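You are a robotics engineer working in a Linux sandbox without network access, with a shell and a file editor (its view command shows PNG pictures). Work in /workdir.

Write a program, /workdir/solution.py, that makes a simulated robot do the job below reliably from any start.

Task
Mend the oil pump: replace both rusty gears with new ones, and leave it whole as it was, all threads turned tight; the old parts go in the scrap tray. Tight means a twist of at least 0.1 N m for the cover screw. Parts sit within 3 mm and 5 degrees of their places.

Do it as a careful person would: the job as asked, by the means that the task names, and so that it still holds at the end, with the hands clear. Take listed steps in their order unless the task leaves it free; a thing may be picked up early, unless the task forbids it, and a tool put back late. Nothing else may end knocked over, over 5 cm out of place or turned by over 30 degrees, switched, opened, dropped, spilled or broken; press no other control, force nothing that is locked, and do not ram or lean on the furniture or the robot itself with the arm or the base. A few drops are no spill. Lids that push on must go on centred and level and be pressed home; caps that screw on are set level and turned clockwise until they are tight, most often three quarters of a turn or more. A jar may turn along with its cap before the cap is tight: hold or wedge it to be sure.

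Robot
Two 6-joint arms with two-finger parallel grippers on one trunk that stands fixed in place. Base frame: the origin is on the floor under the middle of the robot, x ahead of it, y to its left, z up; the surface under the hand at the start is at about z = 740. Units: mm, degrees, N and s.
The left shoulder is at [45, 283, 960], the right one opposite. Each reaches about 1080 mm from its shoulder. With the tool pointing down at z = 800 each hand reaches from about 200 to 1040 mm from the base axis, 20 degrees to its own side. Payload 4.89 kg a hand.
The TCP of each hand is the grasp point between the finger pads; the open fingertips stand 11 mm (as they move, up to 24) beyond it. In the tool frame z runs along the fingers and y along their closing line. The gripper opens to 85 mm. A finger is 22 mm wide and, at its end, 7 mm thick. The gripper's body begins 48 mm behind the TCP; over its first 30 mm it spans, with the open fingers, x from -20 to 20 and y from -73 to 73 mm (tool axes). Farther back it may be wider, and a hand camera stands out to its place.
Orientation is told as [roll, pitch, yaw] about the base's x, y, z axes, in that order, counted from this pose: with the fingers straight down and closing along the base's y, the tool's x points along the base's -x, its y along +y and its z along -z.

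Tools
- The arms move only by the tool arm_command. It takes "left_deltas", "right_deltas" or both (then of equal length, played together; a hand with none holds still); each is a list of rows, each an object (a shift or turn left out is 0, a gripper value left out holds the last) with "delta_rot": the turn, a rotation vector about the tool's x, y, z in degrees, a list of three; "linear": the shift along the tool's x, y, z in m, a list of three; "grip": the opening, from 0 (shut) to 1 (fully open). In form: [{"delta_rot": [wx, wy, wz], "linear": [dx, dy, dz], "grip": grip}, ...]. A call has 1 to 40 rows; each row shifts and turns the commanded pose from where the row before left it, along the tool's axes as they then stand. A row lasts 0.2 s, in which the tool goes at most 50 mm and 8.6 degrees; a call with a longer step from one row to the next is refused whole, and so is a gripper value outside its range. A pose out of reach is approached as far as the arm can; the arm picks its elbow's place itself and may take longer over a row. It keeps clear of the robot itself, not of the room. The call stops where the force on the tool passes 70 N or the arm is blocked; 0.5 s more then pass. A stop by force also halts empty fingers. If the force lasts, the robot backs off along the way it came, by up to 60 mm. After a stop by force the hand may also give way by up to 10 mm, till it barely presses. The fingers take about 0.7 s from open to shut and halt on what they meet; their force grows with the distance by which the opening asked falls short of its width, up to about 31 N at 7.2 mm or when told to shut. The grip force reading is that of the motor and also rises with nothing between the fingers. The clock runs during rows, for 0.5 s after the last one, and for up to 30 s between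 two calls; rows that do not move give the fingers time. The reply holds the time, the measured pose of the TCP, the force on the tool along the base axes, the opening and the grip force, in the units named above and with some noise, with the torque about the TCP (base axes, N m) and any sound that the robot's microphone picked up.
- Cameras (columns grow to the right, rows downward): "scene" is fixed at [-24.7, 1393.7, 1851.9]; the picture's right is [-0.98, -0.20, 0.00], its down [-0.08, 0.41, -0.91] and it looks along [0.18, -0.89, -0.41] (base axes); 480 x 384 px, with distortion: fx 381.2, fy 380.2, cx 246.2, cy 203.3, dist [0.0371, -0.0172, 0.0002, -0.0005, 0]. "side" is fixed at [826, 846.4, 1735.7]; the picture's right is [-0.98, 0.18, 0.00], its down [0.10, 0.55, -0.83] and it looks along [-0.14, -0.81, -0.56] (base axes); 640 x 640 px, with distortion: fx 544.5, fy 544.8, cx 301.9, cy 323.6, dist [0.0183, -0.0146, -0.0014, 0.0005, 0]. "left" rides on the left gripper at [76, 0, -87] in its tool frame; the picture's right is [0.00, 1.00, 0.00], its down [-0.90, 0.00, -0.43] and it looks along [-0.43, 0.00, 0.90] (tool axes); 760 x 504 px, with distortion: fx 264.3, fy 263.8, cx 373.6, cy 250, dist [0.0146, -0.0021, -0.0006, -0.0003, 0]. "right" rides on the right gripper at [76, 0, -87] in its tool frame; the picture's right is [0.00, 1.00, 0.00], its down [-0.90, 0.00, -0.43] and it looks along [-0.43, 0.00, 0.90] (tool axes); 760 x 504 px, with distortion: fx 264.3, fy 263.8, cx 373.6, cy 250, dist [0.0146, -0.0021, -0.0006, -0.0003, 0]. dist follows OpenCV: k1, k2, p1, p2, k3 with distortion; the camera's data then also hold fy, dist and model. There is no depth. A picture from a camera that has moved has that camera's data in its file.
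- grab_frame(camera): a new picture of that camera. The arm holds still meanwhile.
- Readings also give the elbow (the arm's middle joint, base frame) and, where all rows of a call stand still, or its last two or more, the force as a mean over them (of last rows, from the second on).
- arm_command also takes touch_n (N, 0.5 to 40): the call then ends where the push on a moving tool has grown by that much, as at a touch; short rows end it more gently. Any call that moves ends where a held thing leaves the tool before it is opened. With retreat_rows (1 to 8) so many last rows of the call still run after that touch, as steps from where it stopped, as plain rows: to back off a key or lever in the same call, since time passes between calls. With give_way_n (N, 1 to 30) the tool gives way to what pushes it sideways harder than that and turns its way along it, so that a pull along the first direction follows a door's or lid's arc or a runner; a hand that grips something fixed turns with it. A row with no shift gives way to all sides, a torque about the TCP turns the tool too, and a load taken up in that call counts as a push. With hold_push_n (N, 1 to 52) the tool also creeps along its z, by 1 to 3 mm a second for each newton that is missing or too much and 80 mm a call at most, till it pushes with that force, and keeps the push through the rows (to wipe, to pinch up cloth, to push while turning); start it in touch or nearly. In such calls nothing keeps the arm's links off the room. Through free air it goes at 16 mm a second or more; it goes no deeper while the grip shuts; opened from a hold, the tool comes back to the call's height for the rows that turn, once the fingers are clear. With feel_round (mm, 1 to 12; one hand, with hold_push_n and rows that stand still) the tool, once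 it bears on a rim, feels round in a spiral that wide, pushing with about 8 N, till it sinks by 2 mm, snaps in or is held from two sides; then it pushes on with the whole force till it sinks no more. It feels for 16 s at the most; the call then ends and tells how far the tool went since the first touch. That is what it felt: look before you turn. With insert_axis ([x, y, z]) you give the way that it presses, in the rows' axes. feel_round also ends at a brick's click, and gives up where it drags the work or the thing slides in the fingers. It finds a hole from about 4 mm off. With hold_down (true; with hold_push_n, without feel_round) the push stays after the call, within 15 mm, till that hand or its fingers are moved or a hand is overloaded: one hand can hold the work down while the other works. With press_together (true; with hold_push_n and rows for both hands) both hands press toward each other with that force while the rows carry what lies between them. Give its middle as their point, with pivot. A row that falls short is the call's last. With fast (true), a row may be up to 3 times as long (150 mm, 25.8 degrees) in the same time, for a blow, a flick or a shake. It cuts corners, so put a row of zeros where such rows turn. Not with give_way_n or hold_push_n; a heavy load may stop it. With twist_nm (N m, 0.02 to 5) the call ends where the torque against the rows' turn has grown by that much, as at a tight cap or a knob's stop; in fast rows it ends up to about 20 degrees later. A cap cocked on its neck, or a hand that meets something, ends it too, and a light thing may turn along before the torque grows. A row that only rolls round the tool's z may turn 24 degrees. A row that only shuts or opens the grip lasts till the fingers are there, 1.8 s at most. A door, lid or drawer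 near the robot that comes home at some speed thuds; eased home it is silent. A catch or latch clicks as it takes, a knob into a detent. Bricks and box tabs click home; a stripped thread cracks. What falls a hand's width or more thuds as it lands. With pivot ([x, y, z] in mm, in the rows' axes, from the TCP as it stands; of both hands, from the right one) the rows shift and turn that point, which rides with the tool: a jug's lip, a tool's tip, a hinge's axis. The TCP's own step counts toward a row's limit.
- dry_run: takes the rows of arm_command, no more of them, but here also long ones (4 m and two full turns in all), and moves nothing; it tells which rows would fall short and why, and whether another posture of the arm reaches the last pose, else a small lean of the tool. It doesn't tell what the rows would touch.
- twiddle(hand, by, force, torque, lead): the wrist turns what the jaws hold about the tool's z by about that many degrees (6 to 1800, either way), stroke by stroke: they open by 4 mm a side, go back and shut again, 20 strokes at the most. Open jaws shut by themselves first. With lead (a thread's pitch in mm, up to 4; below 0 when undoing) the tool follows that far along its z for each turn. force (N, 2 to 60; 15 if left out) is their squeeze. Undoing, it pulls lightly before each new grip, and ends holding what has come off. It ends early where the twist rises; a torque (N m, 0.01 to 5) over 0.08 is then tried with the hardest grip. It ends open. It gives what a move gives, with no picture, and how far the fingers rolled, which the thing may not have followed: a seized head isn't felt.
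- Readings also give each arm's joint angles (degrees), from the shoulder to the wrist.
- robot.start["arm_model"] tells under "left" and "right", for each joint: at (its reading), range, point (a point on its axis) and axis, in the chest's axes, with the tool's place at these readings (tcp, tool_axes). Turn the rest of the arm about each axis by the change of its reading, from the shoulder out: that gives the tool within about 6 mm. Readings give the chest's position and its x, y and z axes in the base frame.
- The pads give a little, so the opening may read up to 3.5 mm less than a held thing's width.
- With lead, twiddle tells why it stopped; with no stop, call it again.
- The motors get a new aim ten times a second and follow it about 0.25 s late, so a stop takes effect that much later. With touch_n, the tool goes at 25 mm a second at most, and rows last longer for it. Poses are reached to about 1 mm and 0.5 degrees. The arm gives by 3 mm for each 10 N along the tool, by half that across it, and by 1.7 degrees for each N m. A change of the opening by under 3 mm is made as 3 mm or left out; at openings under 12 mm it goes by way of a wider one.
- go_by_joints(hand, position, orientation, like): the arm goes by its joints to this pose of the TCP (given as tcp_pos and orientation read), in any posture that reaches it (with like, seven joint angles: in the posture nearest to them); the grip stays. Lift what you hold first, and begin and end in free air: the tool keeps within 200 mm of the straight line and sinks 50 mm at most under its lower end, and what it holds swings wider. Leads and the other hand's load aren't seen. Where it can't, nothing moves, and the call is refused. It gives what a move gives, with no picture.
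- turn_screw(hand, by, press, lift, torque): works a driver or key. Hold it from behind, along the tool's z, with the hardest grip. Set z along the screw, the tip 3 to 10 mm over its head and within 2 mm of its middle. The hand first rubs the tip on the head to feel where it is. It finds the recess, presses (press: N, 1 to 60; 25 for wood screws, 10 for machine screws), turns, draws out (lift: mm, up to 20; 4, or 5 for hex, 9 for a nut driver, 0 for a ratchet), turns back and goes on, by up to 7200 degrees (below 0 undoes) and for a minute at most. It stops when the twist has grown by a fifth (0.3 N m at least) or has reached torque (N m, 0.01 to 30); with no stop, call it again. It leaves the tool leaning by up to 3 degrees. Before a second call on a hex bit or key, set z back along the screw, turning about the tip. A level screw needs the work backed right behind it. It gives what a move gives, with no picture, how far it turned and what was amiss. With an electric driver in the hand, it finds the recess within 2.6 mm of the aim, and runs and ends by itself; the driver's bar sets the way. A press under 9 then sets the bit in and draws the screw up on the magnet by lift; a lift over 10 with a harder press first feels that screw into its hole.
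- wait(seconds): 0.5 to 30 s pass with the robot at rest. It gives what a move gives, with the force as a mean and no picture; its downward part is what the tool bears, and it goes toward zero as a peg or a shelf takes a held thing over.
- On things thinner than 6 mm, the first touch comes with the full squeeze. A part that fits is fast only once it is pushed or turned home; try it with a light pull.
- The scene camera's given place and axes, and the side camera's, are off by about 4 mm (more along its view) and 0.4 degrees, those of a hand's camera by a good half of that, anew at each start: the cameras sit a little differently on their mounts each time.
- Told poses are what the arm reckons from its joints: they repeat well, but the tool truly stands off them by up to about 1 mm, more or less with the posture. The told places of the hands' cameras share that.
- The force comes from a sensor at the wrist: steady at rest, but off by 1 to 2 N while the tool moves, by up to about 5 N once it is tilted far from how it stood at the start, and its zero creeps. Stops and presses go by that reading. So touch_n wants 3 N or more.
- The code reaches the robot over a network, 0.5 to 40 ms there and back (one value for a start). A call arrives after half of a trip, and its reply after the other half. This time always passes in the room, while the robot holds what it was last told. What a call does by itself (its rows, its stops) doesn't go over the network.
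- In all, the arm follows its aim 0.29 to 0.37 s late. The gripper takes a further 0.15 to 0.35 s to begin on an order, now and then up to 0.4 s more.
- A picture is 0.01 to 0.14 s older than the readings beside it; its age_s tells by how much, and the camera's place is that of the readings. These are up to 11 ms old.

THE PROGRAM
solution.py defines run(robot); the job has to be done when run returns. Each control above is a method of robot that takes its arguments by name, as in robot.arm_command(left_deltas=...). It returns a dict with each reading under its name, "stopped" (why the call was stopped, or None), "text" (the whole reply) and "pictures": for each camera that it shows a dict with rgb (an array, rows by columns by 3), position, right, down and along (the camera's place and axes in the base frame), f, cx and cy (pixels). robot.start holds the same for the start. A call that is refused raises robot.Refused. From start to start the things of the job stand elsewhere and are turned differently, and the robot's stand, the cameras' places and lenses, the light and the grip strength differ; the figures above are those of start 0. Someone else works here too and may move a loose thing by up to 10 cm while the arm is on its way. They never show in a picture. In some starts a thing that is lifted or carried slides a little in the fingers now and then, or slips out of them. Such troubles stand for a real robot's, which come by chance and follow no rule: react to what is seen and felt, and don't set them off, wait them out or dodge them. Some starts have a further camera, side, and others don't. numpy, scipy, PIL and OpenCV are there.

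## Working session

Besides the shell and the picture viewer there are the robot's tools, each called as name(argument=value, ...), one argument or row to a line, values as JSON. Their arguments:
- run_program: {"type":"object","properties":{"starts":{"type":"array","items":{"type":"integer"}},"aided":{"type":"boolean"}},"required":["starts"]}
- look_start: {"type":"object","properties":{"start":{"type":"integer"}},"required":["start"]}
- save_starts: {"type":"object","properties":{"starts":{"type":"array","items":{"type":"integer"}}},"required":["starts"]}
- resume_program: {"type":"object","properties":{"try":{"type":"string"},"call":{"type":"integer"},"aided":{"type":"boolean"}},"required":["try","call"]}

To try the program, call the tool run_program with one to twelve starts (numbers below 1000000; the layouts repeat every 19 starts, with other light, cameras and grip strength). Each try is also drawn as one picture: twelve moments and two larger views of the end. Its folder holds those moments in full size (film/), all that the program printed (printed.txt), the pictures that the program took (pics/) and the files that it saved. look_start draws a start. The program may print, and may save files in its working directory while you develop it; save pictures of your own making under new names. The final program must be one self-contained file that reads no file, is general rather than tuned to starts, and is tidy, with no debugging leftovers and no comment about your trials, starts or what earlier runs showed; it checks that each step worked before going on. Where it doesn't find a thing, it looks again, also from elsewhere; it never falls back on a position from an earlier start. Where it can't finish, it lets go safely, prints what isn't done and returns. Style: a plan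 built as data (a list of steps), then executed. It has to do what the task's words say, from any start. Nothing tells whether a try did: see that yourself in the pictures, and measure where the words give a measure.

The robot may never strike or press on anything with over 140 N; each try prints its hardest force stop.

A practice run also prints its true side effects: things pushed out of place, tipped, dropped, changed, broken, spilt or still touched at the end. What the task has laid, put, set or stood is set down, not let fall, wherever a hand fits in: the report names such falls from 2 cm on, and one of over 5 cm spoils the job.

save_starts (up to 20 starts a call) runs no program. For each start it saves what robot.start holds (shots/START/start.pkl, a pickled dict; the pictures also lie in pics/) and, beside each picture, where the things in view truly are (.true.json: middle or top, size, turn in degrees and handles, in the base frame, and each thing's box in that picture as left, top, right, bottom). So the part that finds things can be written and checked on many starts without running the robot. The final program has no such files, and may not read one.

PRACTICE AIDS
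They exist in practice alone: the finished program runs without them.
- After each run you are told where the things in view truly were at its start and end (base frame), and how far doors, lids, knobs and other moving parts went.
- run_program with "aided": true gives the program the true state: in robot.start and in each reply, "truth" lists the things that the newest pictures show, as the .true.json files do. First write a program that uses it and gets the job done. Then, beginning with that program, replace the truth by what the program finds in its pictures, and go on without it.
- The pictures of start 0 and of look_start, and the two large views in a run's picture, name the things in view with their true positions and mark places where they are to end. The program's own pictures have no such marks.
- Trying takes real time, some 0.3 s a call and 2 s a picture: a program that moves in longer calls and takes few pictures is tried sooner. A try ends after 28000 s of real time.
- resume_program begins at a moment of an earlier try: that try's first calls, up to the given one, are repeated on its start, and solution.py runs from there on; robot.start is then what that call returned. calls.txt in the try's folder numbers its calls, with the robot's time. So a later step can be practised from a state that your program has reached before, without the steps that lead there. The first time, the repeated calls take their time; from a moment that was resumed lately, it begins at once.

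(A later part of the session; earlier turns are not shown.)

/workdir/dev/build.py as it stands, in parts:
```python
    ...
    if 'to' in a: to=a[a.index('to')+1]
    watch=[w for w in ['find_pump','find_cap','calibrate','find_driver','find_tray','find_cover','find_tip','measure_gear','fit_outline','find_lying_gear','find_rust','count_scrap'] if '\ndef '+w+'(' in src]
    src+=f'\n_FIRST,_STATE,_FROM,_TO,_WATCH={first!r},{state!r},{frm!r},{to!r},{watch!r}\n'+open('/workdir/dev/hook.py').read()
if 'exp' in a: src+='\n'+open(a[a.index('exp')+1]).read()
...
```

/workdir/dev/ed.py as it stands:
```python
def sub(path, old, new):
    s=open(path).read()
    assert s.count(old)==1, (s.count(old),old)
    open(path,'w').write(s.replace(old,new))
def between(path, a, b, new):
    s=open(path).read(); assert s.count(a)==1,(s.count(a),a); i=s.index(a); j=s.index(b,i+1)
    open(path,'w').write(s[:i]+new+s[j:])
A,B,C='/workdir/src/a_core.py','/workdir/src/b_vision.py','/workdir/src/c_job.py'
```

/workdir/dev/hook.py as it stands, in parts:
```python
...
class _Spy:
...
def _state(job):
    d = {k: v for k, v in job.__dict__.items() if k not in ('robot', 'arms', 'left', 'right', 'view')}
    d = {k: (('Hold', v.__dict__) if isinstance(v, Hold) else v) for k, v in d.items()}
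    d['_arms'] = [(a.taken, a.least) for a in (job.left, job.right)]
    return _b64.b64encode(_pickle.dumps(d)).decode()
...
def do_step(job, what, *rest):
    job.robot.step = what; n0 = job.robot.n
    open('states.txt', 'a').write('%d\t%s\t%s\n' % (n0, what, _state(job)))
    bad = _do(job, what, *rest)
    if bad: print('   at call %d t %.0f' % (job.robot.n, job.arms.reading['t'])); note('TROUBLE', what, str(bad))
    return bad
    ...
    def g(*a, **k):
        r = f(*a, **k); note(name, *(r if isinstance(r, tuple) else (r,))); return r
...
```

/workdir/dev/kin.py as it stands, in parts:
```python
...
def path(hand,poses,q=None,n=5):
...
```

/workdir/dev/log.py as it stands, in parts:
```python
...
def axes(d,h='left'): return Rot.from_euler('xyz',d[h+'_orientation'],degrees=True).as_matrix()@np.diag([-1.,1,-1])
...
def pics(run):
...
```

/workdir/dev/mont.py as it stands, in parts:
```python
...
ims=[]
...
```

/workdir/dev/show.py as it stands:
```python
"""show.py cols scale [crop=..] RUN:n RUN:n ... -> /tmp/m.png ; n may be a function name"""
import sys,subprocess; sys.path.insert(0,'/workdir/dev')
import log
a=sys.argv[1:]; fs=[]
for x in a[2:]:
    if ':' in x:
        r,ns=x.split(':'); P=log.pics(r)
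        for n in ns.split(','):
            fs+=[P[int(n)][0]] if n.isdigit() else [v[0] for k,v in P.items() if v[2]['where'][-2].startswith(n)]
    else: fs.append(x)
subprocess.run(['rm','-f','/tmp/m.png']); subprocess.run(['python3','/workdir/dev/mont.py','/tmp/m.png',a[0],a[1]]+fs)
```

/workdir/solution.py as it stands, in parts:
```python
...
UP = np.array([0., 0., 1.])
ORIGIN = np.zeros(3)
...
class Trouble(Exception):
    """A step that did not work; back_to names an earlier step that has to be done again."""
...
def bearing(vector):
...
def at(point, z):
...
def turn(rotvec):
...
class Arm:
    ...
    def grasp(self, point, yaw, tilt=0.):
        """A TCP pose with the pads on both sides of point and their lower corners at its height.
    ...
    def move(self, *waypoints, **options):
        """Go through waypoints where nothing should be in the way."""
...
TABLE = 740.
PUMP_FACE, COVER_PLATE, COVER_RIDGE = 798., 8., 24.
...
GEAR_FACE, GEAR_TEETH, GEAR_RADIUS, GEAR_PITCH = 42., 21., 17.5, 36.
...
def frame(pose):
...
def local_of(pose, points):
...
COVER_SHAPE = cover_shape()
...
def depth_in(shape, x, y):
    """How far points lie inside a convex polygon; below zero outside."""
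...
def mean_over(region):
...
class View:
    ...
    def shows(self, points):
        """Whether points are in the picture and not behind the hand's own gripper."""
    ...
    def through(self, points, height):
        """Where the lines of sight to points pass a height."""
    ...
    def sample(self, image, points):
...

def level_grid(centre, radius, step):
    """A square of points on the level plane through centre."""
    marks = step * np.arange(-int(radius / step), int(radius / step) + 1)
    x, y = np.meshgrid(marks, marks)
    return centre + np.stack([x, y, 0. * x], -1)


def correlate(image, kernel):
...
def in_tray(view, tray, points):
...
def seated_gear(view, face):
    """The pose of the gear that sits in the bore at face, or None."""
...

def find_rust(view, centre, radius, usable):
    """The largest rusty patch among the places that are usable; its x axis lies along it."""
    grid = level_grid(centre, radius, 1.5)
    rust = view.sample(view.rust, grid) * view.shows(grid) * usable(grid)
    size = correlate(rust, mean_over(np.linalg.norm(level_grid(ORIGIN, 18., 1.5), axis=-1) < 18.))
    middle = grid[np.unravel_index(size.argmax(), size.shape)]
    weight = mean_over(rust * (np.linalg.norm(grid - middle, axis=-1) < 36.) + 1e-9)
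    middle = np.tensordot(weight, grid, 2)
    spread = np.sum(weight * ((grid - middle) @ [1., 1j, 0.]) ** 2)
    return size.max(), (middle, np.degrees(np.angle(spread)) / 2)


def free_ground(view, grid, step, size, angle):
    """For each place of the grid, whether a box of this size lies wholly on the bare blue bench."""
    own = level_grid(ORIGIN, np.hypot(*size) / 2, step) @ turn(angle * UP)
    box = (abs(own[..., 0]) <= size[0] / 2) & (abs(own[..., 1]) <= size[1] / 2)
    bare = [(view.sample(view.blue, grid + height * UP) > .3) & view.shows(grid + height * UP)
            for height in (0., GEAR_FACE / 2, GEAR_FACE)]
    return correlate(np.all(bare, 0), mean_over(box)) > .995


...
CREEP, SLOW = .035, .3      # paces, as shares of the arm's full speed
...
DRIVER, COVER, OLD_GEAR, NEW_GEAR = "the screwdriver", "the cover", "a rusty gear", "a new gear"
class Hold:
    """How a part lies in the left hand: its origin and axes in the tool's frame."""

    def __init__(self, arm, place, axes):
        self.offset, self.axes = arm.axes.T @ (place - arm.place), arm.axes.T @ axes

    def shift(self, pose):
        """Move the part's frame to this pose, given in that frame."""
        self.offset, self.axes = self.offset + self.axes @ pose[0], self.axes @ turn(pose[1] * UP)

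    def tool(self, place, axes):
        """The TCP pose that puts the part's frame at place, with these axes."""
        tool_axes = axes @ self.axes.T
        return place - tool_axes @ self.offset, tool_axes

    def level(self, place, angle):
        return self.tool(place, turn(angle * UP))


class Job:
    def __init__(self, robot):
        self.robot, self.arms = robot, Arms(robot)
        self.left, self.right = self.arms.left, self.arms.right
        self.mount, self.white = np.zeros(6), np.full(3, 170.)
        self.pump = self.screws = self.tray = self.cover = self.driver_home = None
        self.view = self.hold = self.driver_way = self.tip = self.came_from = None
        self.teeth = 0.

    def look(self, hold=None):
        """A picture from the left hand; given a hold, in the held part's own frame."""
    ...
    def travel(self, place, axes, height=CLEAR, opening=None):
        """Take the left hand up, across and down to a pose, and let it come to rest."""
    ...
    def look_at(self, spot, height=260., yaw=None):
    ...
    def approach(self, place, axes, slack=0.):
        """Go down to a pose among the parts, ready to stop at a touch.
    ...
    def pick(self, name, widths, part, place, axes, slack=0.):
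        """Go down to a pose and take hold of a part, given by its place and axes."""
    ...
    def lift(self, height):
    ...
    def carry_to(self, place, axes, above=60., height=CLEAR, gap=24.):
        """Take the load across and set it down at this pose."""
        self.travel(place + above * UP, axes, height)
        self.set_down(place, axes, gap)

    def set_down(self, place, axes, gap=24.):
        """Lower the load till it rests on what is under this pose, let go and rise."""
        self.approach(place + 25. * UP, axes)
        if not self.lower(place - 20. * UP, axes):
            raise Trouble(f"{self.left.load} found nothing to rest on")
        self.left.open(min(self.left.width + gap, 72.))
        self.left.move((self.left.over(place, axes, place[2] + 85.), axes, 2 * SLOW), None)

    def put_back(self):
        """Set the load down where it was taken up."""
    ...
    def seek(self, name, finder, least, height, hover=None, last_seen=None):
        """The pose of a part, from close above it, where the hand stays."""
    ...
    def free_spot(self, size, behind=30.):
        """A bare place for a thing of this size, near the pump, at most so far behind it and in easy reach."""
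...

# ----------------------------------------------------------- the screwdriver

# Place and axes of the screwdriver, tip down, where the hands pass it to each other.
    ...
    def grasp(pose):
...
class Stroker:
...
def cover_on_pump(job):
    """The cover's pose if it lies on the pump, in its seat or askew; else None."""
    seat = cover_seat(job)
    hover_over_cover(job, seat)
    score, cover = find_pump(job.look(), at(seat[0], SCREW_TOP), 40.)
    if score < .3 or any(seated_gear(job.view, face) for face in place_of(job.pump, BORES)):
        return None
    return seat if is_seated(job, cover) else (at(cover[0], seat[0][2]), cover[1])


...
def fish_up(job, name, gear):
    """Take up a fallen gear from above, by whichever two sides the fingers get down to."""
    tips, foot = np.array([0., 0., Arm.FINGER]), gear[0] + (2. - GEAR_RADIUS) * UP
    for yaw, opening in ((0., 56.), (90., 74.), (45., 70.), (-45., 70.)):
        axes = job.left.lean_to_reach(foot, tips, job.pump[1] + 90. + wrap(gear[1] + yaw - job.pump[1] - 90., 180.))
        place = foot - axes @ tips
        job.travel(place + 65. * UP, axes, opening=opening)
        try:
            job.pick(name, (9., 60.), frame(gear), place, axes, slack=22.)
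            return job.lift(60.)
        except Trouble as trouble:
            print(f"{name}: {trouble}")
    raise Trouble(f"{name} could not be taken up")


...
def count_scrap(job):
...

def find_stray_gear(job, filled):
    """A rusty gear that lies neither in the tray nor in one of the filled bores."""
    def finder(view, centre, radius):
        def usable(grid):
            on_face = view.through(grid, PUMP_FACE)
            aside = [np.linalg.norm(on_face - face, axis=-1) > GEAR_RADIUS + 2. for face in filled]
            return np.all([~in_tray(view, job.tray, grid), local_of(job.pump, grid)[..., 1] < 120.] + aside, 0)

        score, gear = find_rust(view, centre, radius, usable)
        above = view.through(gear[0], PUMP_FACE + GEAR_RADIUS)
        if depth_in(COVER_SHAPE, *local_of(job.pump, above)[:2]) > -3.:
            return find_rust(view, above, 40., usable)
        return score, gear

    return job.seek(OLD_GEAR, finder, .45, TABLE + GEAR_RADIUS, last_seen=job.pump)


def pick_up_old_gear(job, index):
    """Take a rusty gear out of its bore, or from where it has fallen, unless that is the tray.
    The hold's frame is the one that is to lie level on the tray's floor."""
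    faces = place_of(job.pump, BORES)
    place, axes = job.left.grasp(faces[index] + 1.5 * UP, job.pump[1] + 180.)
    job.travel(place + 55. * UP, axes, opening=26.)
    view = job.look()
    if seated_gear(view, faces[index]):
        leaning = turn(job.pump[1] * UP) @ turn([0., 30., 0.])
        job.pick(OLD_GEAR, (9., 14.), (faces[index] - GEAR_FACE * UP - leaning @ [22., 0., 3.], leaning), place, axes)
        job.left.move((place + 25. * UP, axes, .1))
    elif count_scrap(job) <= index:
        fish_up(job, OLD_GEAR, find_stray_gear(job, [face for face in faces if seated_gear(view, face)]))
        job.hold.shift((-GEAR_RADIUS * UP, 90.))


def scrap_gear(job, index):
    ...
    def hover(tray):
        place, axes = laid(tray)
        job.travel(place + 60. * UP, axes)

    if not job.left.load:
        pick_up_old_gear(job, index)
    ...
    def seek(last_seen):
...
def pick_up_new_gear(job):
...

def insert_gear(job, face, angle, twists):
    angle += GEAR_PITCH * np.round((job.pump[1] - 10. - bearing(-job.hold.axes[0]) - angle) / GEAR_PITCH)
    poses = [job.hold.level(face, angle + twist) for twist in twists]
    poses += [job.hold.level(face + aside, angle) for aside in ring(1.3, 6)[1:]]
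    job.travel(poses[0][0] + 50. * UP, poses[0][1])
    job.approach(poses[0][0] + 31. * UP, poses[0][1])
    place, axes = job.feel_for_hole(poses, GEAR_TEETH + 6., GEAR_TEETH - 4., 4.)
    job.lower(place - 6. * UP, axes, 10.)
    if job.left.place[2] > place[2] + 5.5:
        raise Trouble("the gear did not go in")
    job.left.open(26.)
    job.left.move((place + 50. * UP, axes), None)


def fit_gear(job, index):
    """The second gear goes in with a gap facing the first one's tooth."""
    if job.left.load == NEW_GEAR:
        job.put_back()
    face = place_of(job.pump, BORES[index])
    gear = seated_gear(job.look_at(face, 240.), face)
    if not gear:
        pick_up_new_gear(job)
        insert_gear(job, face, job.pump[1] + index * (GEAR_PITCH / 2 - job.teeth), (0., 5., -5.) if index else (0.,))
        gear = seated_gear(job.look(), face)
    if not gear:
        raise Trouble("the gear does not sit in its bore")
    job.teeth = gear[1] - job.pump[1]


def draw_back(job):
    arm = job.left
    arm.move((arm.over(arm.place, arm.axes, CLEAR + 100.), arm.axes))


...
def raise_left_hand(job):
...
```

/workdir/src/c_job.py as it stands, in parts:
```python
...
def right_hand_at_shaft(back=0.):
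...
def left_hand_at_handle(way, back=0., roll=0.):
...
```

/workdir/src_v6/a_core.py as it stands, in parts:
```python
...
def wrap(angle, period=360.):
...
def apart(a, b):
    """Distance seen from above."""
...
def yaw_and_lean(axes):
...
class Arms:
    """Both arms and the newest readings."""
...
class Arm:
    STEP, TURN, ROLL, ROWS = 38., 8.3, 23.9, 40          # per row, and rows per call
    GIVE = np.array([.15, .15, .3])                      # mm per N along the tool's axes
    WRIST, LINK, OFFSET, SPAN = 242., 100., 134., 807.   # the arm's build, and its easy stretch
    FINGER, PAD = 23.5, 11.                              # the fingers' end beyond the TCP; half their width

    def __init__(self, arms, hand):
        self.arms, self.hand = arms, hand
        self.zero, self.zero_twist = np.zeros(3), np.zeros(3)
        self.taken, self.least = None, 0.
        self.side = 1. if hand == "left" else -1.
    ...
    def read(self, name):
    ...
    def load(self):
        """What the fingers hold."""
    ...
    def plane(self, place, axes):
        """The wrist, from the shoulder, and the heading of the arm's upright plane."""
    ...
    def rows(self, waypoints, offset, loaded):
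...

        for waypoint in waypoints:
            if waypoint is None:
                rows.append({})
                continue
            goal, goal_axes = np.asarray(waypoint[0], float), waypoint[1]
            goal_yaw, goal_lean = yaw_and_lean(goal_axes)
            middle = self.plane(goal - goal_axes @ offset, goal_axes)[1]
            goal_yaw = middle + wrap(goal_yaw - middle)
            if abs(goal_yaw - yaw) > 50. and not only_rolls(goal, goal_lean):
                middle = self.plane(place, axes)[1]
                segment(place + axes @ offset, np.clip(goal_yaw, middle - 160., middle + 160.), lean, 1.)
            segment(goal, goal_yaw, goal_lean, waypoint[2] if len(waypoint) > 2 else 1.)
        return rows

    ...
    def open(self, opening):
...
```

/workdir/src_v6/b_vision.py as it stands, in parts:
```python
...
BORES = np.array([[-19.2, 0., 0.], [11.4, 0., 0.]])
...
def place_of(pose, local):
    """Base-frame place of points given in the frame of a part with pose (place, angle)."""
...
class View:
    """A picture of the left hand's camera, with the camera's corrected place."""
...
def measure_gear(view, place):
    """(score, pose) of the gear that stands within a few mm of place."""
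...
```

```bash
cd /workdir && python3 dev/log.py 048_start614 155 192 | cut -c1-210; python3 - <<'EOF'
import json
for l in open('/workdir/runs/048_start614/log.jsonl'):
    d=json.loads(l)
    if d['n'] in (160,173,174,175,176,177,185,186): print(d['n'],d.get('left_joint angles'),[t[:260] for t in d['text']][:3],[t for t in d['truth'] if 'rusty' in t[0]])
EOF
python3 dev/show.py 3 0.65 048_start614:163,165,167,170,172,174 2>&1 | tail -1
```

```text
155 478 pick_up_old_gear>travel [738.7 -24.2 877.7] [ 0  0 45] F [0.1 0.  0.9] w 25.5 5.5 
156    pic rap_gear>pick_up_old_gear>look
      # measure_gear 0.76397103 (([739.3 , -24.24, 798. ]), np.float32(9.03451))
157 481 pick_up_old_gear>pick>approach [740.  -23.7 823.4] [ 0  0 45] F [0.1 0.1 0.5] w 25.5 5.5 old[ 0.9  0.5 39.4]y-135t0 old[32.   0.7 39.4]y-117t0 
158 482 ap_gear>pick_up_old_gear>pick>take [740.  -23.7 823.4] [ 0  0 45] F [0.4 0.1 0.9] w 12.0 5.5 old[ 0.9  0.5 39.4]y-135t0 old[32.   0.4 39.4]y-117t0 
159 484 scrap_gear>pick_up_old_gear [739.6 -24.4 847.7] [ 0  0 45] F [ 0.   0.4 -1.2] w 12.0 5.5 old[ 0.8  0.  39.7]y-135t1 
160 486 hover>travel [677.2 -48.6 891.4] [-1  9 47] F [1.2 0.4 0.5] w 0.0 5.5 stopped in row 4 (left hand): the held thing left the tool; the commanded pose is now the 
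      # TROUBLE scrap rusty gear 1 a rusty gear slipped out of the left hand
161 487 raise_left_hand [677.  -48.8 912.5] [-1  9 47] F [0.8 0.5 0. ] w 0.0 5.5 
162 488 pick_up_old_gear>travel [740.  -23.9 878.3] [ 0  0 45] F [0.2 0.1 0.5] w 26.0 5.5 
163    pic rap_gear>pick_up_old_gear>look
      # measure_gear 0.00 None
164 492 aim>travel [ 579.3 -160.4  912.5] [  0   0 -45] F [0.5 0.4 0.6] w 26.0 5.5 
165    pic _scrap>find_the_tray>seek>look
      # find_tray 0.9712068 (([ 552.36, -132.17, 770. ]), (53.0))
      # count_scrap 0
      # measure_gear 0.00 None
      # measure_gear 0.711622 (([717.45, -46.16, 798. ]), np.float32(-8.804636))
166 494 aim>travel [755.  -65.2 913.5] [  0   0 -45] F [-0.1  0.   0.3] w 26.0 5.5 
167    pic gear>find_stray_gear>seek>look
      # find_rust 0.87453634 (([752.17, -25.14, 757.5 ]), (-26.552112436526976))
      # find_rust 0.7206174 (([740.08, -21.8 , 815.5 ]), (-25.13813362169194))
168 495 aim>travel [767.7 -49.6 913.1] [  0   0 -45] F [-0.2 -0.2  0.5] w 26.0 5.5 
169    pic gear>find_stray_gear>seek>look
      # find_rust 0.8563664 (([749.52, -29.22, 757.5 ]), (-50.376441455898856))
      # find_rust 0.6691978 (([741.11, -21.05, 815.5 ]), (-50.03185229992122))
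170 497 fish_up>travel [741.1 -21.5 888. ] [  0   0 -50] F [0. 0. 1.] w 56.0 5.5 
171 500 fish_up>pick>approach [740.9 -21.6 831.3] [  0   0 -50] F [0.  0.6 2.2] w 56.0 5.5 old[-1.4 -0.7 28.3]y-111t26 old[ -4.3 -33.1  47.4]y-117t0 stopped in row 13 (left hand): the force on the tool changed 
172 501 pick>approach [741.  -20.5 835.1] [  0   0 -50] F [-0.1  0.1  0.3] w 56.0 5.5 old[-2.  -1.7 32.1]y-111t26 
173 503 pick_up_old_gear>fish_up>pick>take [739.7 -22.7 837.5] [  0   0 -50] F [-4.9 -2.3  5.4] w 26.8 5.5 old[-1.1  0.9 34.5]y-118t14 
174 505 fish_up>lift [741.8 -18.8 892.4] [  0   0 -50] F [ 0.2 -0.1 -1.4] w 12.0 5.5 old[-0.4 -0.1 44.4]y-123t4 
175 508 hover>travel [568.5 -94.6 891.4] [  0   0 150] F [ 0.6  0.4 -0.8] w 12.0 5.5 old[-1.8  0.4 46.4]y74t2 
      # TROUBLE scrap rusty gear 1 the left hand fell short
176 509 raise_left_hand [568.3 -94.4 912. ] [  0   0 150] F [ 0.2  0.1 -1.3] w 12.0 5.5 old[-1.5  0.5 47. ]y74t2 
177 510 hover>travel [ 557.4 -100.8  907.6] [ -1   0 149] F [ 0.4  0.3 -0.7] w 12.0 5.5 old[-2.2 -0.2 46.6]y73t2 
      # TROUBLE scrap rusty gear 1 the left hand fell short
178 511 raise_left_hand [ 557.7 -100.5  911.7] [ -1   0 149] F [ 0.3  0.5 -0.8] w 12.0 5.5 old[-2.3  0.2 46.7]y73t2 
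179 512 hover>travel [ 546.4 -106.   904.8] [ -1   0 148] F [ 0.3  0.2 -0.5] w 12.0 5.5 old[-1.8  0.5 46.8]y72t2 
      # TROUBLE scrap rusty gear 1 the left hand fell short
180 513 raise_left_hand [ 546.5 -106.1  912.4] [ -1   0 148] F [ 0.1  0.2 -1. ] w 12.0 5.5 old[-1.9  0.4 46.4]y72t2 
181 514 hover>travel [ 538.8 -109.5  905.8] [ -1   0 147] F [ 0.   0.3 -0.5] w 12.0 5.5 old[-1.8 -0.1 46.8]y71t2 
      # TROUBLE scrap rusty gear 1 the left hand fell short
182 515 raise_left_hand [ 539.1 -109.5  911.5] [ -1   0 147] F [-0.2  0.2 -1. ] w 12.0 5.5 old[-2.1  0.1 46.5]y71t2 
183 516 hover>travel [ 536.8 -110.9  908.2] [ -1   0 147] F [ 0.   0.5 -0.2] w 12.0 5.5 old[-2.3  0.9 46.2]y71t2 
      # TROUBLE scrap rusty gear 1 the left hand fell short
184 516 raise_left_hand [ 536.9 -110.7  911.8] [ -1   0 147] F [-0.1  0.4 -0.9] w 12.0 5.5 old[-2.3  1.2 46.8]y71t2 
185 520 carry_to>travel [741.3 -20.9 880.4] [  0   0 -50] F [-0.2  0.1 -0.4] w 12.0 5.5 old[-1.5 -0.2 46.4]y-126t2 
186 522 carry_to>set_down>approach [740.4 -21.3 860.3] [  0   0 -50] F [-0.1 -0.1 -0.5] w 12.0 5.5 old[-1.1  0.  46.3]y-126t2 
187 524 carry_to>set_down>lower [740.3 -22.  851.6] [  0   0 -50] F [-1.5 -0.2  0.4] w 12.0 5.5 old[-0.8 -0.8 46.6]y-126t2 stopped in row 10 (left hand): the force on the tool changed by as much as was asked; t
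188 526 put_back>carry_to>set_down>open [740.2 -21.9 851.6] [  0   0 -50] F [0.  0.  0.9] w 36.5 5.5 old[-2.3 -3.7 48.6]y-133t12 
189 527 carry_to>set_down [741.6 -20.2 920.5] [  0   0 -50] F [-0.1  0.4  0.6] w 36.5 5.5 
190 530 take_driver_from_right_hand>travel [ 611.1   63.4 1003.5] [-63 -53   6] F [ 1.5  3.5 -2.4] w 80.5 5.5 
191 533 river_from_right_hand>offer_driver [ 611.3   63.4 1003.4] [-63 -52   6] F [ 1.5  3.2 -2.1] w 80.5 5.5 
192    pic m_right_hand>offer_driver>look
      # find_cap 0.17839648 -1.50
160 [24.5, 43.9, 0.0, 65.7, 107.7, 81.1, 71.6] ['stopped in row 4 (left hand): the held thing left the tool; the commanded pose is now the measured one'] [['rusty gear', [741.0, -23.0, 803.0], -111.0, 26], ['rusty gear', [717.0, -46.0, 784.0], -117.0, 0]]
173 [23.5, 52.0, 0.0, 59.2, 111.1, 89.8, -26.4] [] [['rusty gear', [741.0, -23.0, 803.0], -118.0, 14], ['rusty gear', [718.0, -46.0, 784.0], -117.0, 0]]
174 [23.3, 49.2, 0.0, 56.1, 105.3, 90.2, -26.6] [] [['rusty gear', [742.0, -19.0, 848.0], -123.0, 4], ['rusty gear', [718.0, -46.0, 784.0], -117.0, 0]]
175 [34.8, 36.9, 0.0, 78.2, 115.4, 90.3, -175.2] [] [['rusty gear', [567.0, -94.0, 845.0], 74.0, 2], ['rusty gear', [718.0, -46.0, 784.0], -117.0, 0]]
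176 [34.8, 35.8, 0.0, 76.9, 112.8, 90.3, -175.1] [] [['rusty gear', [567.0, -94.0, 865.0], 74.0, 2], ['rusty gear', [718.0, -46.0, 784.0], -117.0, 0]]
177 [35.8, 35.7, 0.0, 77.6, 113.4, 90.8, -175.1] [] [['rusty gear', [556.0, -99.0, 861.0], 73.0, 2], ['rusty gear', [718.0, -46.0, 784.0], -117.0, 0]]
185 [23.4, 49.9, 0.0, 56.5, 106.2, 90.1, -26.9] [] [['rusty gear', [742.0, -22.0, 834.0], -126.0, 2], ['rusty gear', [718.0, -46.0, 784.0], -117.0, 0]]
186 [23.5, 50.9, 0.0, 57.8, 108.4, 90.1, -26.4] [] [['rusty gear', [741.0, -22.0, 814.0], -126.0, 2], ['rusty gear', [718.0, -46.0, 784.0], -117.0, 0]]
KeyError: 170
```

```bash
cd /workdir && python3 - <<'EOF'
import json,sys,numpy as np,glob,pickle
exec('\n'.join(open(f).read() for f in sorted(glob.glob('src/[a-z]_*.py'))))
class R: start=pickle.load(open(sorted(glob.glob('shots/*/start.pkl'))[0],'rb'))
A=Arms(R)
def rel(arm,p,ax): return round(float(wrap(yaw_and_lean(ax)[0]-arm.plane(p,ax)[1])),1)
print('along',[rel(A.left,*left_hand_at_handle('along',b,r)) for b in (0,58) for r in (0,30,-15)])
print('across',[rel(A.left,*left_hand_at_handle('across',b)) for b in (0,58)])
print('right',[rel(A.right,*right_hand_at_shaft(b)) for b in (0,70)])
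# predicted vs. true last joint
E=[]
for s in glob.glob('runs/048_start*/log.jsonl')+glob.glob('runs/042_start*/log.jsonl'):
    for d in map(json.loads,open(s)):
        if 'left_tcp_pos' in d:
            A.reading=d; L=A.left
            E.append((rel(L,L.place,L.axes),d['left_joint angles'][6],np.linalg.norm(yaw_and_lean(L.axes)[1]),d['where'][1].split(':')[0] if len(d['where'])>1 else ''))
a=np.array([e[:3] for e in E]); big=abs(a[:,1])>140
print(len(a),big.sum(),np.percentile(wrap(a[big,0]-a[big,1]),[0,1,50,99,100]))
import collections
print(collections.Counter((e[3],int(abs(e[1])//5*5)) for e in E if abs(e[1])>160))
EOF
cat dev/x_drop.py
```

```text
along [-36.7, -66.7, -21.7, -38.0, -68.0, -23.0]
across [-19.7, -25.4]
right [5.4, 8.1]
6895 324 [-12.3   -12.3     3.1     9.954  10.   ]
Counter({('find_the_tray', 175): 5, ('push', 175): 5, ('travel', 160): 4})
import os as _os, re as _re, zlib as _zl
_KINDS=[(COVER,'take the cover off',1),(COVER,'take the cover off',3),(NEW_GEAR,'fit new gear 1',0),(NEW_GEAR,'fit new gear 2',1),
        (OLD_GEAR,'scrap rusty gear 1',0),(COVER,'put the cover on',1),(NEW_GEAR,'fit new gear 1',3),(OLD_GEAR,'scrap rusty gear 2',2),
        (DRIVER,'undo screw 1',1),(COVER,'take the cover off',0),(NEW_GEAR,'fit new gear 2',0),(OLD_GEAR,'scrap rusty gear 1',3)]
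_send, _done = Arm.send, []
def _kind(arm):
    m=_re.search(r'start(\d+)',_os.getcwd())
    k=int(m.group(1)) if m else _zl.crc32(repr(arm.arms.robot.start['left_tcp_pos']).encode())
    return _KINDS[k%len(_KINDS)]
def _s(self, rows, **o):
    name,step,row=_kind(self)
    if not _done and self.load==name and self.arms.robot.step==step and sum(np.linalg.norm(r.get('linear',[0])) for r in rows)>.09:
        _done.append(1); print('DROP',name,step,row)
        rows=[dict(r) for r in rows[:row+2]]; rows[row]['grip']=(self.width+20)/85.
        self.arms.reading=self.arms.robot.arm_command(**{self.hand+'_deltas':rows+[{},{}]})
        self.arms.reading=self.arms.robot.arm_command(**{self.hand+'_deltas':[{'grip':0.}]})
        self.taken=None
        raise Trouble('dropped')
    return _send(self, rows, **o)
Arm.send=_s
```

```bash
cd /workdir && python3 - <<'EOF'
import json,sys,numpy as np,glob,pickle,collections
exec('\n'.join(open(f).read() for f in sorted(glob.glob('src/[a-z]_*.py'))))
class R: start=pickle.load(open(sorted(glob.glob('shots/*/start.pkl'))[0],'rb'))
A=Arms(R)
def rel(arm,p,ax): return round(float(wrap(yaw_and_lean(ax)[0]-arm.plane(p,ax)[1])),1)
E=[]
for s in glob.glob('runs/048_start*/log.jsonl')+glob.glob('runs/042_start*/log.jsonl')+glob.glob('runs/038_start*/log.jsonl'):
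    for d in map(json.loads,open(s)):
        if 'left_tcp_pos' in d:
            A.reading=d; L=A.left; r=rel(L,L.place,L.axes)
            if abs(r)>155 or abs(d['left_joint angles'][6])>158: E.append((r,d['left_joint angles'][6],round(np.linalg.norm(yaw_and_lean(L.axes)[1])),'>'.join(w.split(':')[0] for w in d['where'][:3]),s[5:17]))
for e in sorted(E,key=lambda e:-abs(e[0]))[8:26]: print(e)
EOF
```

```text
(-175.1, -175.1, 1, 'raise_left_hand>push>send', '048_start614')
(-175.0, -175.1, 1, 'scrap_gear>find_the_tray>seek', '048_start614')
(162.4, 162.4, 0, 'find_the_pump>travel>move', '042_start505')
(162.3, 162.3, 0, 'find_the_pump>travel>move', '038_start315')
(162.1, 162.1, 0, 'find_the_pump>travel>move', '038_start211')
(162.0, 162.0, 0, 'find_the_pump>travel>move', '048_start505')
(161.9, 161.9, 0, 'find_the_pump>travel>move', '048_start201')
(161.9, 162.0, 0, 'find_the_pump>travel>move', '038_start201')
(160.3, 160.3, 0, 'find_the_pump>travel>move', '048_start364')
(159.9, 159.9, 0, 'find_the_pump>travel>move', '042_start501')
(159.8, 159.9, 0, 'find_the_pump>travel>move', '042_start500')
(159.6, 159.6, 0, 'find_the_pump>travel>move', '048_start613')
(159.3, 159.2, 0, 'find_the_pump>travel>move', '042_start504')
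(159.1, 159.1, 0, 'find_the_pump>travel>move', '038_start364')
(159.0, 159.0, 0, 'find_the_pump>travel>move', '048_start614')
(158.4, 158.4, 0, 'find_the_pump>travel>move', '042_start506')
(158.2, 158.2, 0, 'find_the_pump>travel>move', '042_start503')
(157.2, 157.2, 0, 'find_the_pump>travel>move', '042_start507')
```

```bash
cd /workdir && cat > /tmp/e.py <<'EOF'
import sys; sys.path.insert(0,'/workdir/dev')
from ed import *
sub(A,"""    GIVE = np.array""","""    SPIN = 172.                                          # how far the wrist turns either way
    GIVE = np.array""")
sub(A,"goal_yaw = middle + wrap(goal_yaw - middle)","goal_yaw = middle + np.clip(wrap(goal_yaw - middle), -self.SPIN, self.SPIN)")
EOF
python3 /tmp/e.py
cat > dev/views.py <<'EOF'
import sys,glob,json,pickle,base64,numpy as np
sys.path.insert(0,'/workdir/dev')
from PIL import Image
import log
exec('\n'.join(open(f).read() for f in sorted(glob.glob('/workdir/src/[a-z]_*.py'))))
def state(run):
    return pickle.loads(base64.b64decode(open(f'/workdir/runs/{run}/states.txt').read().split('\n')[-2].split('\t')[2]))
def views(run, st=None):
    st=st or state(run)
    for n,(f,last,d) in log.pics(run).items():
        def make(f=f,last=last):
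            p=json.load(open(f[:-4]+'.json')); p={k:(np.array(v) if isinstance(v,list) else v) for k,v in p.items()}; p['rgb']=np.array(Image.open(f).convert('RGB'))
            return View(p,np.array(last['left_tcp_pos']),log.axes(last),last['left_width'],st['mount'],st['white'])
        yield n,d,make
EOF
python3 - <<'EOF'
import sys; sys.path.insert(0,'/workdir/dev')
from views import *
for s in sorted(glob.glob('runs/038_*')+glob.glob('runs/042_*')+glob.glob('runs/048_*')):
    run=s[5:]; st=state(run); faces=place_of(st['pump'],BORES)
    for n,d,make in views(run,st):
        w=[x.split(':')[0] for x in d['where']]
        if d['step']=='fit new gear 2' and w[:2]==['fit_gear','look_at']:
            v=make(); sc,g=measure_gear(v,faces[0]); t=[t for t in d['truth'] if t[0]=='new gear' and apart(t[1],faces[0])<4]
            print(run[4:],'%.2f'%sc,'%.1f'%apart(g[0],faces[0]),'err %.1f'%wrap(g[1]-t[0][2],36) if t else '-','empty %.2f'%measure_gear(v,faces[1])[0],end=' | '); break
EOF
```

```text
start201 0.84 0.5 err 0.0 empty 0.00 | start203 0.84 0.5 err 0.5 empty 0.00 | start206 0.83 0.2 err 0.1 empty 0.00 | start210 0.84 0.5 err 0.1 empty 0.00 | start211 0.85 0.0 err 0.1 empty 0.00 | start315 0.83 0.2 err 0.4 empty 0.00 | start364 0.83 0.7 err -0.2 empty 0.00 | start369 0.83 0.2 err 0.3 empty 0.00 | start500 0.84 0.7 err 0.5 empty 0.00 | start501 0.83 0.6 err 0.0 empty 0.00 | start502 0.83 0.5 err -0.4 empty 0.00 | start503 0.84 0.2 err 0.0 empty 0.00 | start504 0.83 0.2 err 0.3 empty 0.00 | start505 0.84 0.7 err -0.1 empty 0.00 | start506 0.84 0.0 err -0.3 empty 0.00 | start507 0.84 0.4 err -0.4 empty 0.00 | start508 0.83 0.2 err -0.1 empty 0.00 | start509 0.83 0.2 err -0.3 empty 0.00 | start510 0.83 0.2 err 0.4 empty 0.00 | start511 0.83 0.2 err 0.6 empty 0.00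 | start201 0.84 0.4 err 0.2 empty 0.00 | start364 0.83 0.4 err -0.3 empty 0.00 | start369 0.83 0.0 err 0.0 empty 0.00 | start505 0.84 0.0 err 0.4 empty 0.00 | start521 0.83 0.4 err 0.1 empty 0.00 | start608 0.83 0.4 err 0.0 empty 0.00 | start613 0.84 0.2 err 0.1 empty 0.00 | 
```

```bash
cd /workdir && cat > /tmp/e.py <<'EOF'
import sys; sys.path.insert(0,'/workdir/dev')
from ed import *
sub(B,'''

def level_grid(''','''
    def changes(self, before, points):
        """Where something has come in front of what an earlier picture from the same place showed."""
        change = ndimage.gaussian_filter(self.sample(self.grey, points) - before.sample(before.grey, points), .7)
        return np.clip(abs(change) / .05 - 1., 0, 1) * (1 - self.sample(self.blue, points)) * before.shows(points)


def level_grid(''')
between(B,"def find_rust(","def free_ground(",'''def find_fallen_gear(view, marked, centre, radius, pump, filled):
    """The largest marked patch outside the filled bores, as a gear that lies on the bench or on the pump.
    Its x axis lies along it."""
    def patch(centre, radius):
        grid = level_grid(centre, radius, 1.5)
        marks = marked(grid) * view.shows(grid)
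        for face in filled:
            marks *= np.linalg.norm(view.through(grid, PUMP_FACE) - face, axis=-1) > GEAR_RADIUS + 2.
        size = correlate(marks, mean_over(np.linalg.norm(level_grid(ORIGIN, 18., 1.5), axis=-1) < 18.))
        middle = grid[np.unravel_index(size.argmax(), size.shape)]
        weight = mean_over(marks * (np.linalg.norm(grid - middle, axis=-1) < 36.) + 1e-9)
        middle = np.tensordot(weight, grid, 2)
        spread = np.sum(weight * ((grid - middle) @ [1., 1j, 0.]) ** 2)
        return size.max(), (middle, np.degrees(np.angle(spread)) / 2)

    score, gear = patch(centre, radius)
    above = view.through(gear[0], PUMP_FACE + GEAR_RADIUS)
    return patch(above, 40.) if depth_in(COVER_SHAPE, *local_of(pump, above)[:2]) > -3. else (score, gear)


''')
sub(C,'''    """How a part lies in the left hand: its origin and axes in the tool's frame."""

    def __init__(self, arm, place, axes):
        self.offset, self.axes = arm.axes.T @ (place - arm.place), arm.axes.T @ axes
''','''    """How a part lies in a hand: its origin and axes in the tool's frame, and how much lower it may hang."""

    def __init__(self, arm, place, axes):
        self.offset, self.axes, self.sag = arm.axes.T @ (place - arm.place), arm.axes.T @ axes, 0.
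''')
sub(C,'''        self.pump = self.screws = self.tray = self.cover = self.driver_home = None
        self.view = self.hold = self.driver_way = self.tip = self.came_from = None
        self.teeth = 0.
''','''        self.pump = self.screws = self.tray = self.cover = self.driver_home = self.bare_pump = None
        self.view = self.hold = self.driver_way = self.tip = self.came_from = None
''')
sub(C,"        self.travel(place + above * UP, axes, height)\n","        self.travel(place + (above + self.hold.sag) * UP, axes, height)\n")
sub(C,"        self.approach(place + 25. * UP, axes)\n","        self.approach(place + 25. * UP, axes, self.hold.sag)\n")
sub(C,"            return job.lift(60.)\n","            job.hold.sag = 50.\n            return job.lift(60.)\n")
sub(C,"        job.travel(place + 60. * UP, axes)\n\n    if not job.left.load","        job.travel(place + (60. + job.hold.sag) * UP, axes)\n\n    if not job.left.load")
between(C,"def find_stray_gear(","def pick_up_old_gear(",'''def filled_bores(job):
    return [face for face in place_of(job.pump, BORES) if seated_gear(job.view, face)]


def find_stray_gear(job, filled):
    """A rusty gear that lies neither in the tray nor in one of the filled bores."""
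    def finder(view, centre, radius):
        def rusty(grid):
            near = local_of(job.pump, grid)[..., 1] < 120.
            return view.sample(view.rust, grid) * near * ~in_tray(view, job.tray, grid)
        return find_fallen_gear(view, rusty, centre, radius, job.pump, filled)

    return job.seek(OLD_GEAR, finder, .45, TABLE + GEAR_RADIUS, last_seen=job.pump)


''')
between(C,"    faces = place_of(job.pump, BORES)\n    place, axes = job.left.grasp(faces[index]","        job.hold.shift((-GEAR",'''    face = place_of(job.pump, BORES[index])
    place, axes = job.left.grasp(face + 1.5 * UP, job.pump[1] + 180.)
    job.travel(place + 55. * UP, axes, opening=26.)
    if seated_gear(job.look(), face):
        leaning = turn(job.pump[1] * UP) @ turn([0., 30., 0.])
        job.pick(OLD_GEAR, (9., 14.), (face - GEAR_FACE * UP - leaning @ [22., 0., 3.], leaning), place, axes)
        job.left.move((place + 25. * UP, axes, .1))
        return
    filled = filled_bores(job)
    if count_scrap(job) <= index:
        fish_up(job, OLD_GEAR, find_stray_gear(job, filled))
''')
between(C,"def insert_gear(","    poses += [","""def insert_gear(job, face, other):
    \"\"\"Beside another gear, it goes in with a gap facing that one's tooth.\"\"\"
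    angle = job.pump[1] + (GEAR_PITCH / 2 + job.pump[1] - other[1] if other else 0.)
    angle += GEAR_PITCH * np.round((job.pump[1] - 10. - bearing(-job.hold.axes[0]) - angle) / GEAR_PITCH)
    poses = [job.hold.level(face, angle + twist) for twist in ((0., 5., -5.) if other else (0.,))]
""")
between(C,"def fit_gear(","def draw_back(",'''def clear_pump(job):
    """Look at the open pump; a new gear that has fallen on it or against it is taken to a free place."""
    view = job.look_at(job.pump[0], 240.)
    job.bare_pump = job.bare_pump or view
    score, gear = find_fallen_gear(view, lambda grid: view.changes(job.bare_pump, grid),
                                   at(job.pump[0], TABLE + GEAR_RADIUS), 75., job.pump, filled_bores(job))
    if score > .4:
        spot = job.free_spot((84., 84.), behind=-55.)
        fish_up(job, NEW_GEAR, gear)
        job.carry_to(*job.hold.level(spot + GEAR_RADIUS * UP, gear[1]))
        job.look_at(job.pump[0], 240.)


def fit_gear(job, index):
    if job.left.load == NEW_GEAR:
        job.put_back()
    clear_pump(job)
    faces = place_of(job.pump, BORES)
    gears = [seated_gear(job.view, face) for face in faces]
    if not all(gears[:index]):
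        raise Trouble("the first gear has left its bore", back_to="fit new gear 1")
    if not gears[index]:
        pick_up_new_gear(job)
        insert_gear(job, faces[index], gears[1 - index])
        if not seated_gear(job.look(), faces[index]):
            raise Trouble("the gear does not sit in its bore")


''')
sub(C,"    if score < .3 or any(seated_gear(job.view, face) for face in place_of(job.pump, BORES)):","    if score < .3 or filled_bores(job):")
s=open(C).read()
f='''def filled_bores(job):
    return [face for face in place_of(job.pump, BORES) if seated_gear(job.view, face)]


'''
s=s.replace(f,'').replace("# ----------------------------------------------------------- the screwdriver\n",f+"# ----------------------------------------------------------- the screwdriver\n")
open(C,'w').write(s)
sub('/workdir/dev/build.py',"'find_rust'","'find_fallen_gear'")
sub('/workdir/dev/hook.py',"'left', 'right', 'view')","'left', 'right', 'view', 'bare_pump')")
EOF
python3 /tmp/e.py
cat > dev/x_ondrop.py <<'EOF'

_CASES=[(0,(0,0,50)),(0,(-8,-14,58)),(0,(3,3,27)),(1,(0,0,50)),(1,(-20,-10,62)),(1,(4,-4,31)),(1,(-10,-45,66)),(0,(-30,-35,66))]
_ins=insert_gear; _todo=[]
def insert_gear(job, face, other):
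    if not _todo: return _ins(job, face, other)
    off=_todo.pop(); place,axes=job.hold.level(place_of((face,job.pump[1]),off), job.pump[1]-10.-bearing(-job.hold.axes[0]))
    job.travel(place+(max(off[2],50)-off[2])*UP,axes); job.left.move((place,axes,SLOW)); job.left.open(job.left.width+4.); job.left.move(None,None,None)
    _show(job,'dropped %s'%(off,)); raise Trouble('dropped')
def _show(job,tag):
    print(tag,_spy.n,[(np.round(local_of(job.pump,np.array(t['centre']))).tolist(),t['tilt']) for t in job.arms.reading.get('truth',[]) if t['name']=='new gear'])
def _fit(job,i):
    for k in range(4):
        if not do_step(job,'fit %d'%i,fit_gear,i): return True
        raise_left_hand(job)
def _out(job,i):
    face=place_of(job.pump,BORES[i]); spot=job.free_spot((60.,60.),behind=-55.)
    place,axes=job.left.grasp(face+1.5*UP,job.pump[1]+180.); job.travel(place+55.*UP,axes,opening=26.)
    job.pick(NEW_GEAR,(9.,14.),frame((face,0.)),place,axes); job.left.move((place+25.*UP,axes,.1))
    job.carry_to(*job.hold.level(spot+GEAR_FACE*UP,0.))
def run(robot):
    global _spy
    _spy = robot = _Spy(robot); job=Job(robot); job.bare_pump=None; n=0
    for i,off in [_CASES[k] for k in _WHICH]:
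        while n>i: n-=1; _out(job,n)
        while n<i: _fit(job,n); n+=1
        _todo.append(off)
        ok=_fit(job,i); _show(job,'  ->  %s'%ok)
        if not ok: break
        n+=1
EOF
python3 dev/build.py from 048_start505 "fit new gear 1" exp dev/x_ondrop.py | grep -v -e "in top" -e unused; echo "_WHICH=[0,1,2,3,4,5,6,7]" >> solution.py
```

```text
resume 048_start505 call 185
UNDEFINED _WHICH in run
```

```bash
cd /workdir; ls; tail -5 solution.py; wc -l solution.py src/*.py; cat dev/x_ondrop.py
```

```text
dev
final_v2.py
pics
rec
runs
shots
solution.py
src
src_v1
src_v2
src_v3
src_v4
src_v5
src_v6
start0
        _todo.append(off)
        ok=_fit(job,i); _show(job,'  ->  %s'%ok)
        if not ok: break
        n+=1
_WHICH=[0,1,2,3,4,5,6,7]
  1621 solution.py
   267 src/a_core.py
   424 src/b_vision.py
   826 src/c_job.py
  3138 total

_CASES=[(0,(0,0,50)),(0,(-8,-14,58)),(0,(3,3,27)),(1,(0,0,50)),(1,(-20,-10,62)),(1,(4,-4,31)),(1,(-10,-45,66)),(0,(-30,-35,66))]
_ins=insert_gear; _todo=[]
def insert_gear(job, face, other):
    if not _todo: return _ins(job, face, other)
    off=_todo.pop(); place,axes=job.hold.level(place_of((face,job.pump[1]),off), job.pump[1]-10.-bearing(-job.hold.axes[0]))
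    job.travel(place+(max(off[2],50)-off[2])*UP,axes); job.left.move((place,axes,SLOW)); job.left.open(job.left.width+4.); job.left.move(None,None,None)
    _show(job,'dropped %s'%(off,)); raise Trouble('dropped')
def _show(job,tag):
    print(tag,_spy.n,[(np.round(local_of(job.pump,np.array(t['centre']))).tolist(),t['tilt']) for t in job.arms.reading.get('truth',[]) if t['name']=='new gear'])
def _fit(job,i):
    for k in range(4):
        if not do_step(job,'fit %d'%i,fit_gear,i): return True
        raise_left_hand(job)
def _out(job,i):
    face=place_of(job.pump,BORES[i]); spot=job.free_spot((60.,60.),behind=-55.)
    place,axes=job.left.grasp(face+1.5*UP,job.pump[1]+180.); job.travel(place+55.*UP,axes,opening=26.)
    job.pick(NEW_GEAR,(9.,14.),frame((face,0.)),place,axes); job.left.move((place+25.*UP,axes,.1))
    job.carry_to(*job.hold.level(spot+GEAR_FACE*UP,0.))
def run(robot):
    global _spy
    _spy = robot = _Spy(robot); job=Job(robot); job.bare_pump=None; n=0
    for i,off in [_CASES[k] for k in _WHICH]:
        while n>i: n-=1; _out(job,n)
        while n<i: _fit(job,n); n+=1
        _todo.append(off)
        ok=_fit(job,i); _show(job,'  ->  %s'%ok)
        if not ok: break
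        n+=1
```

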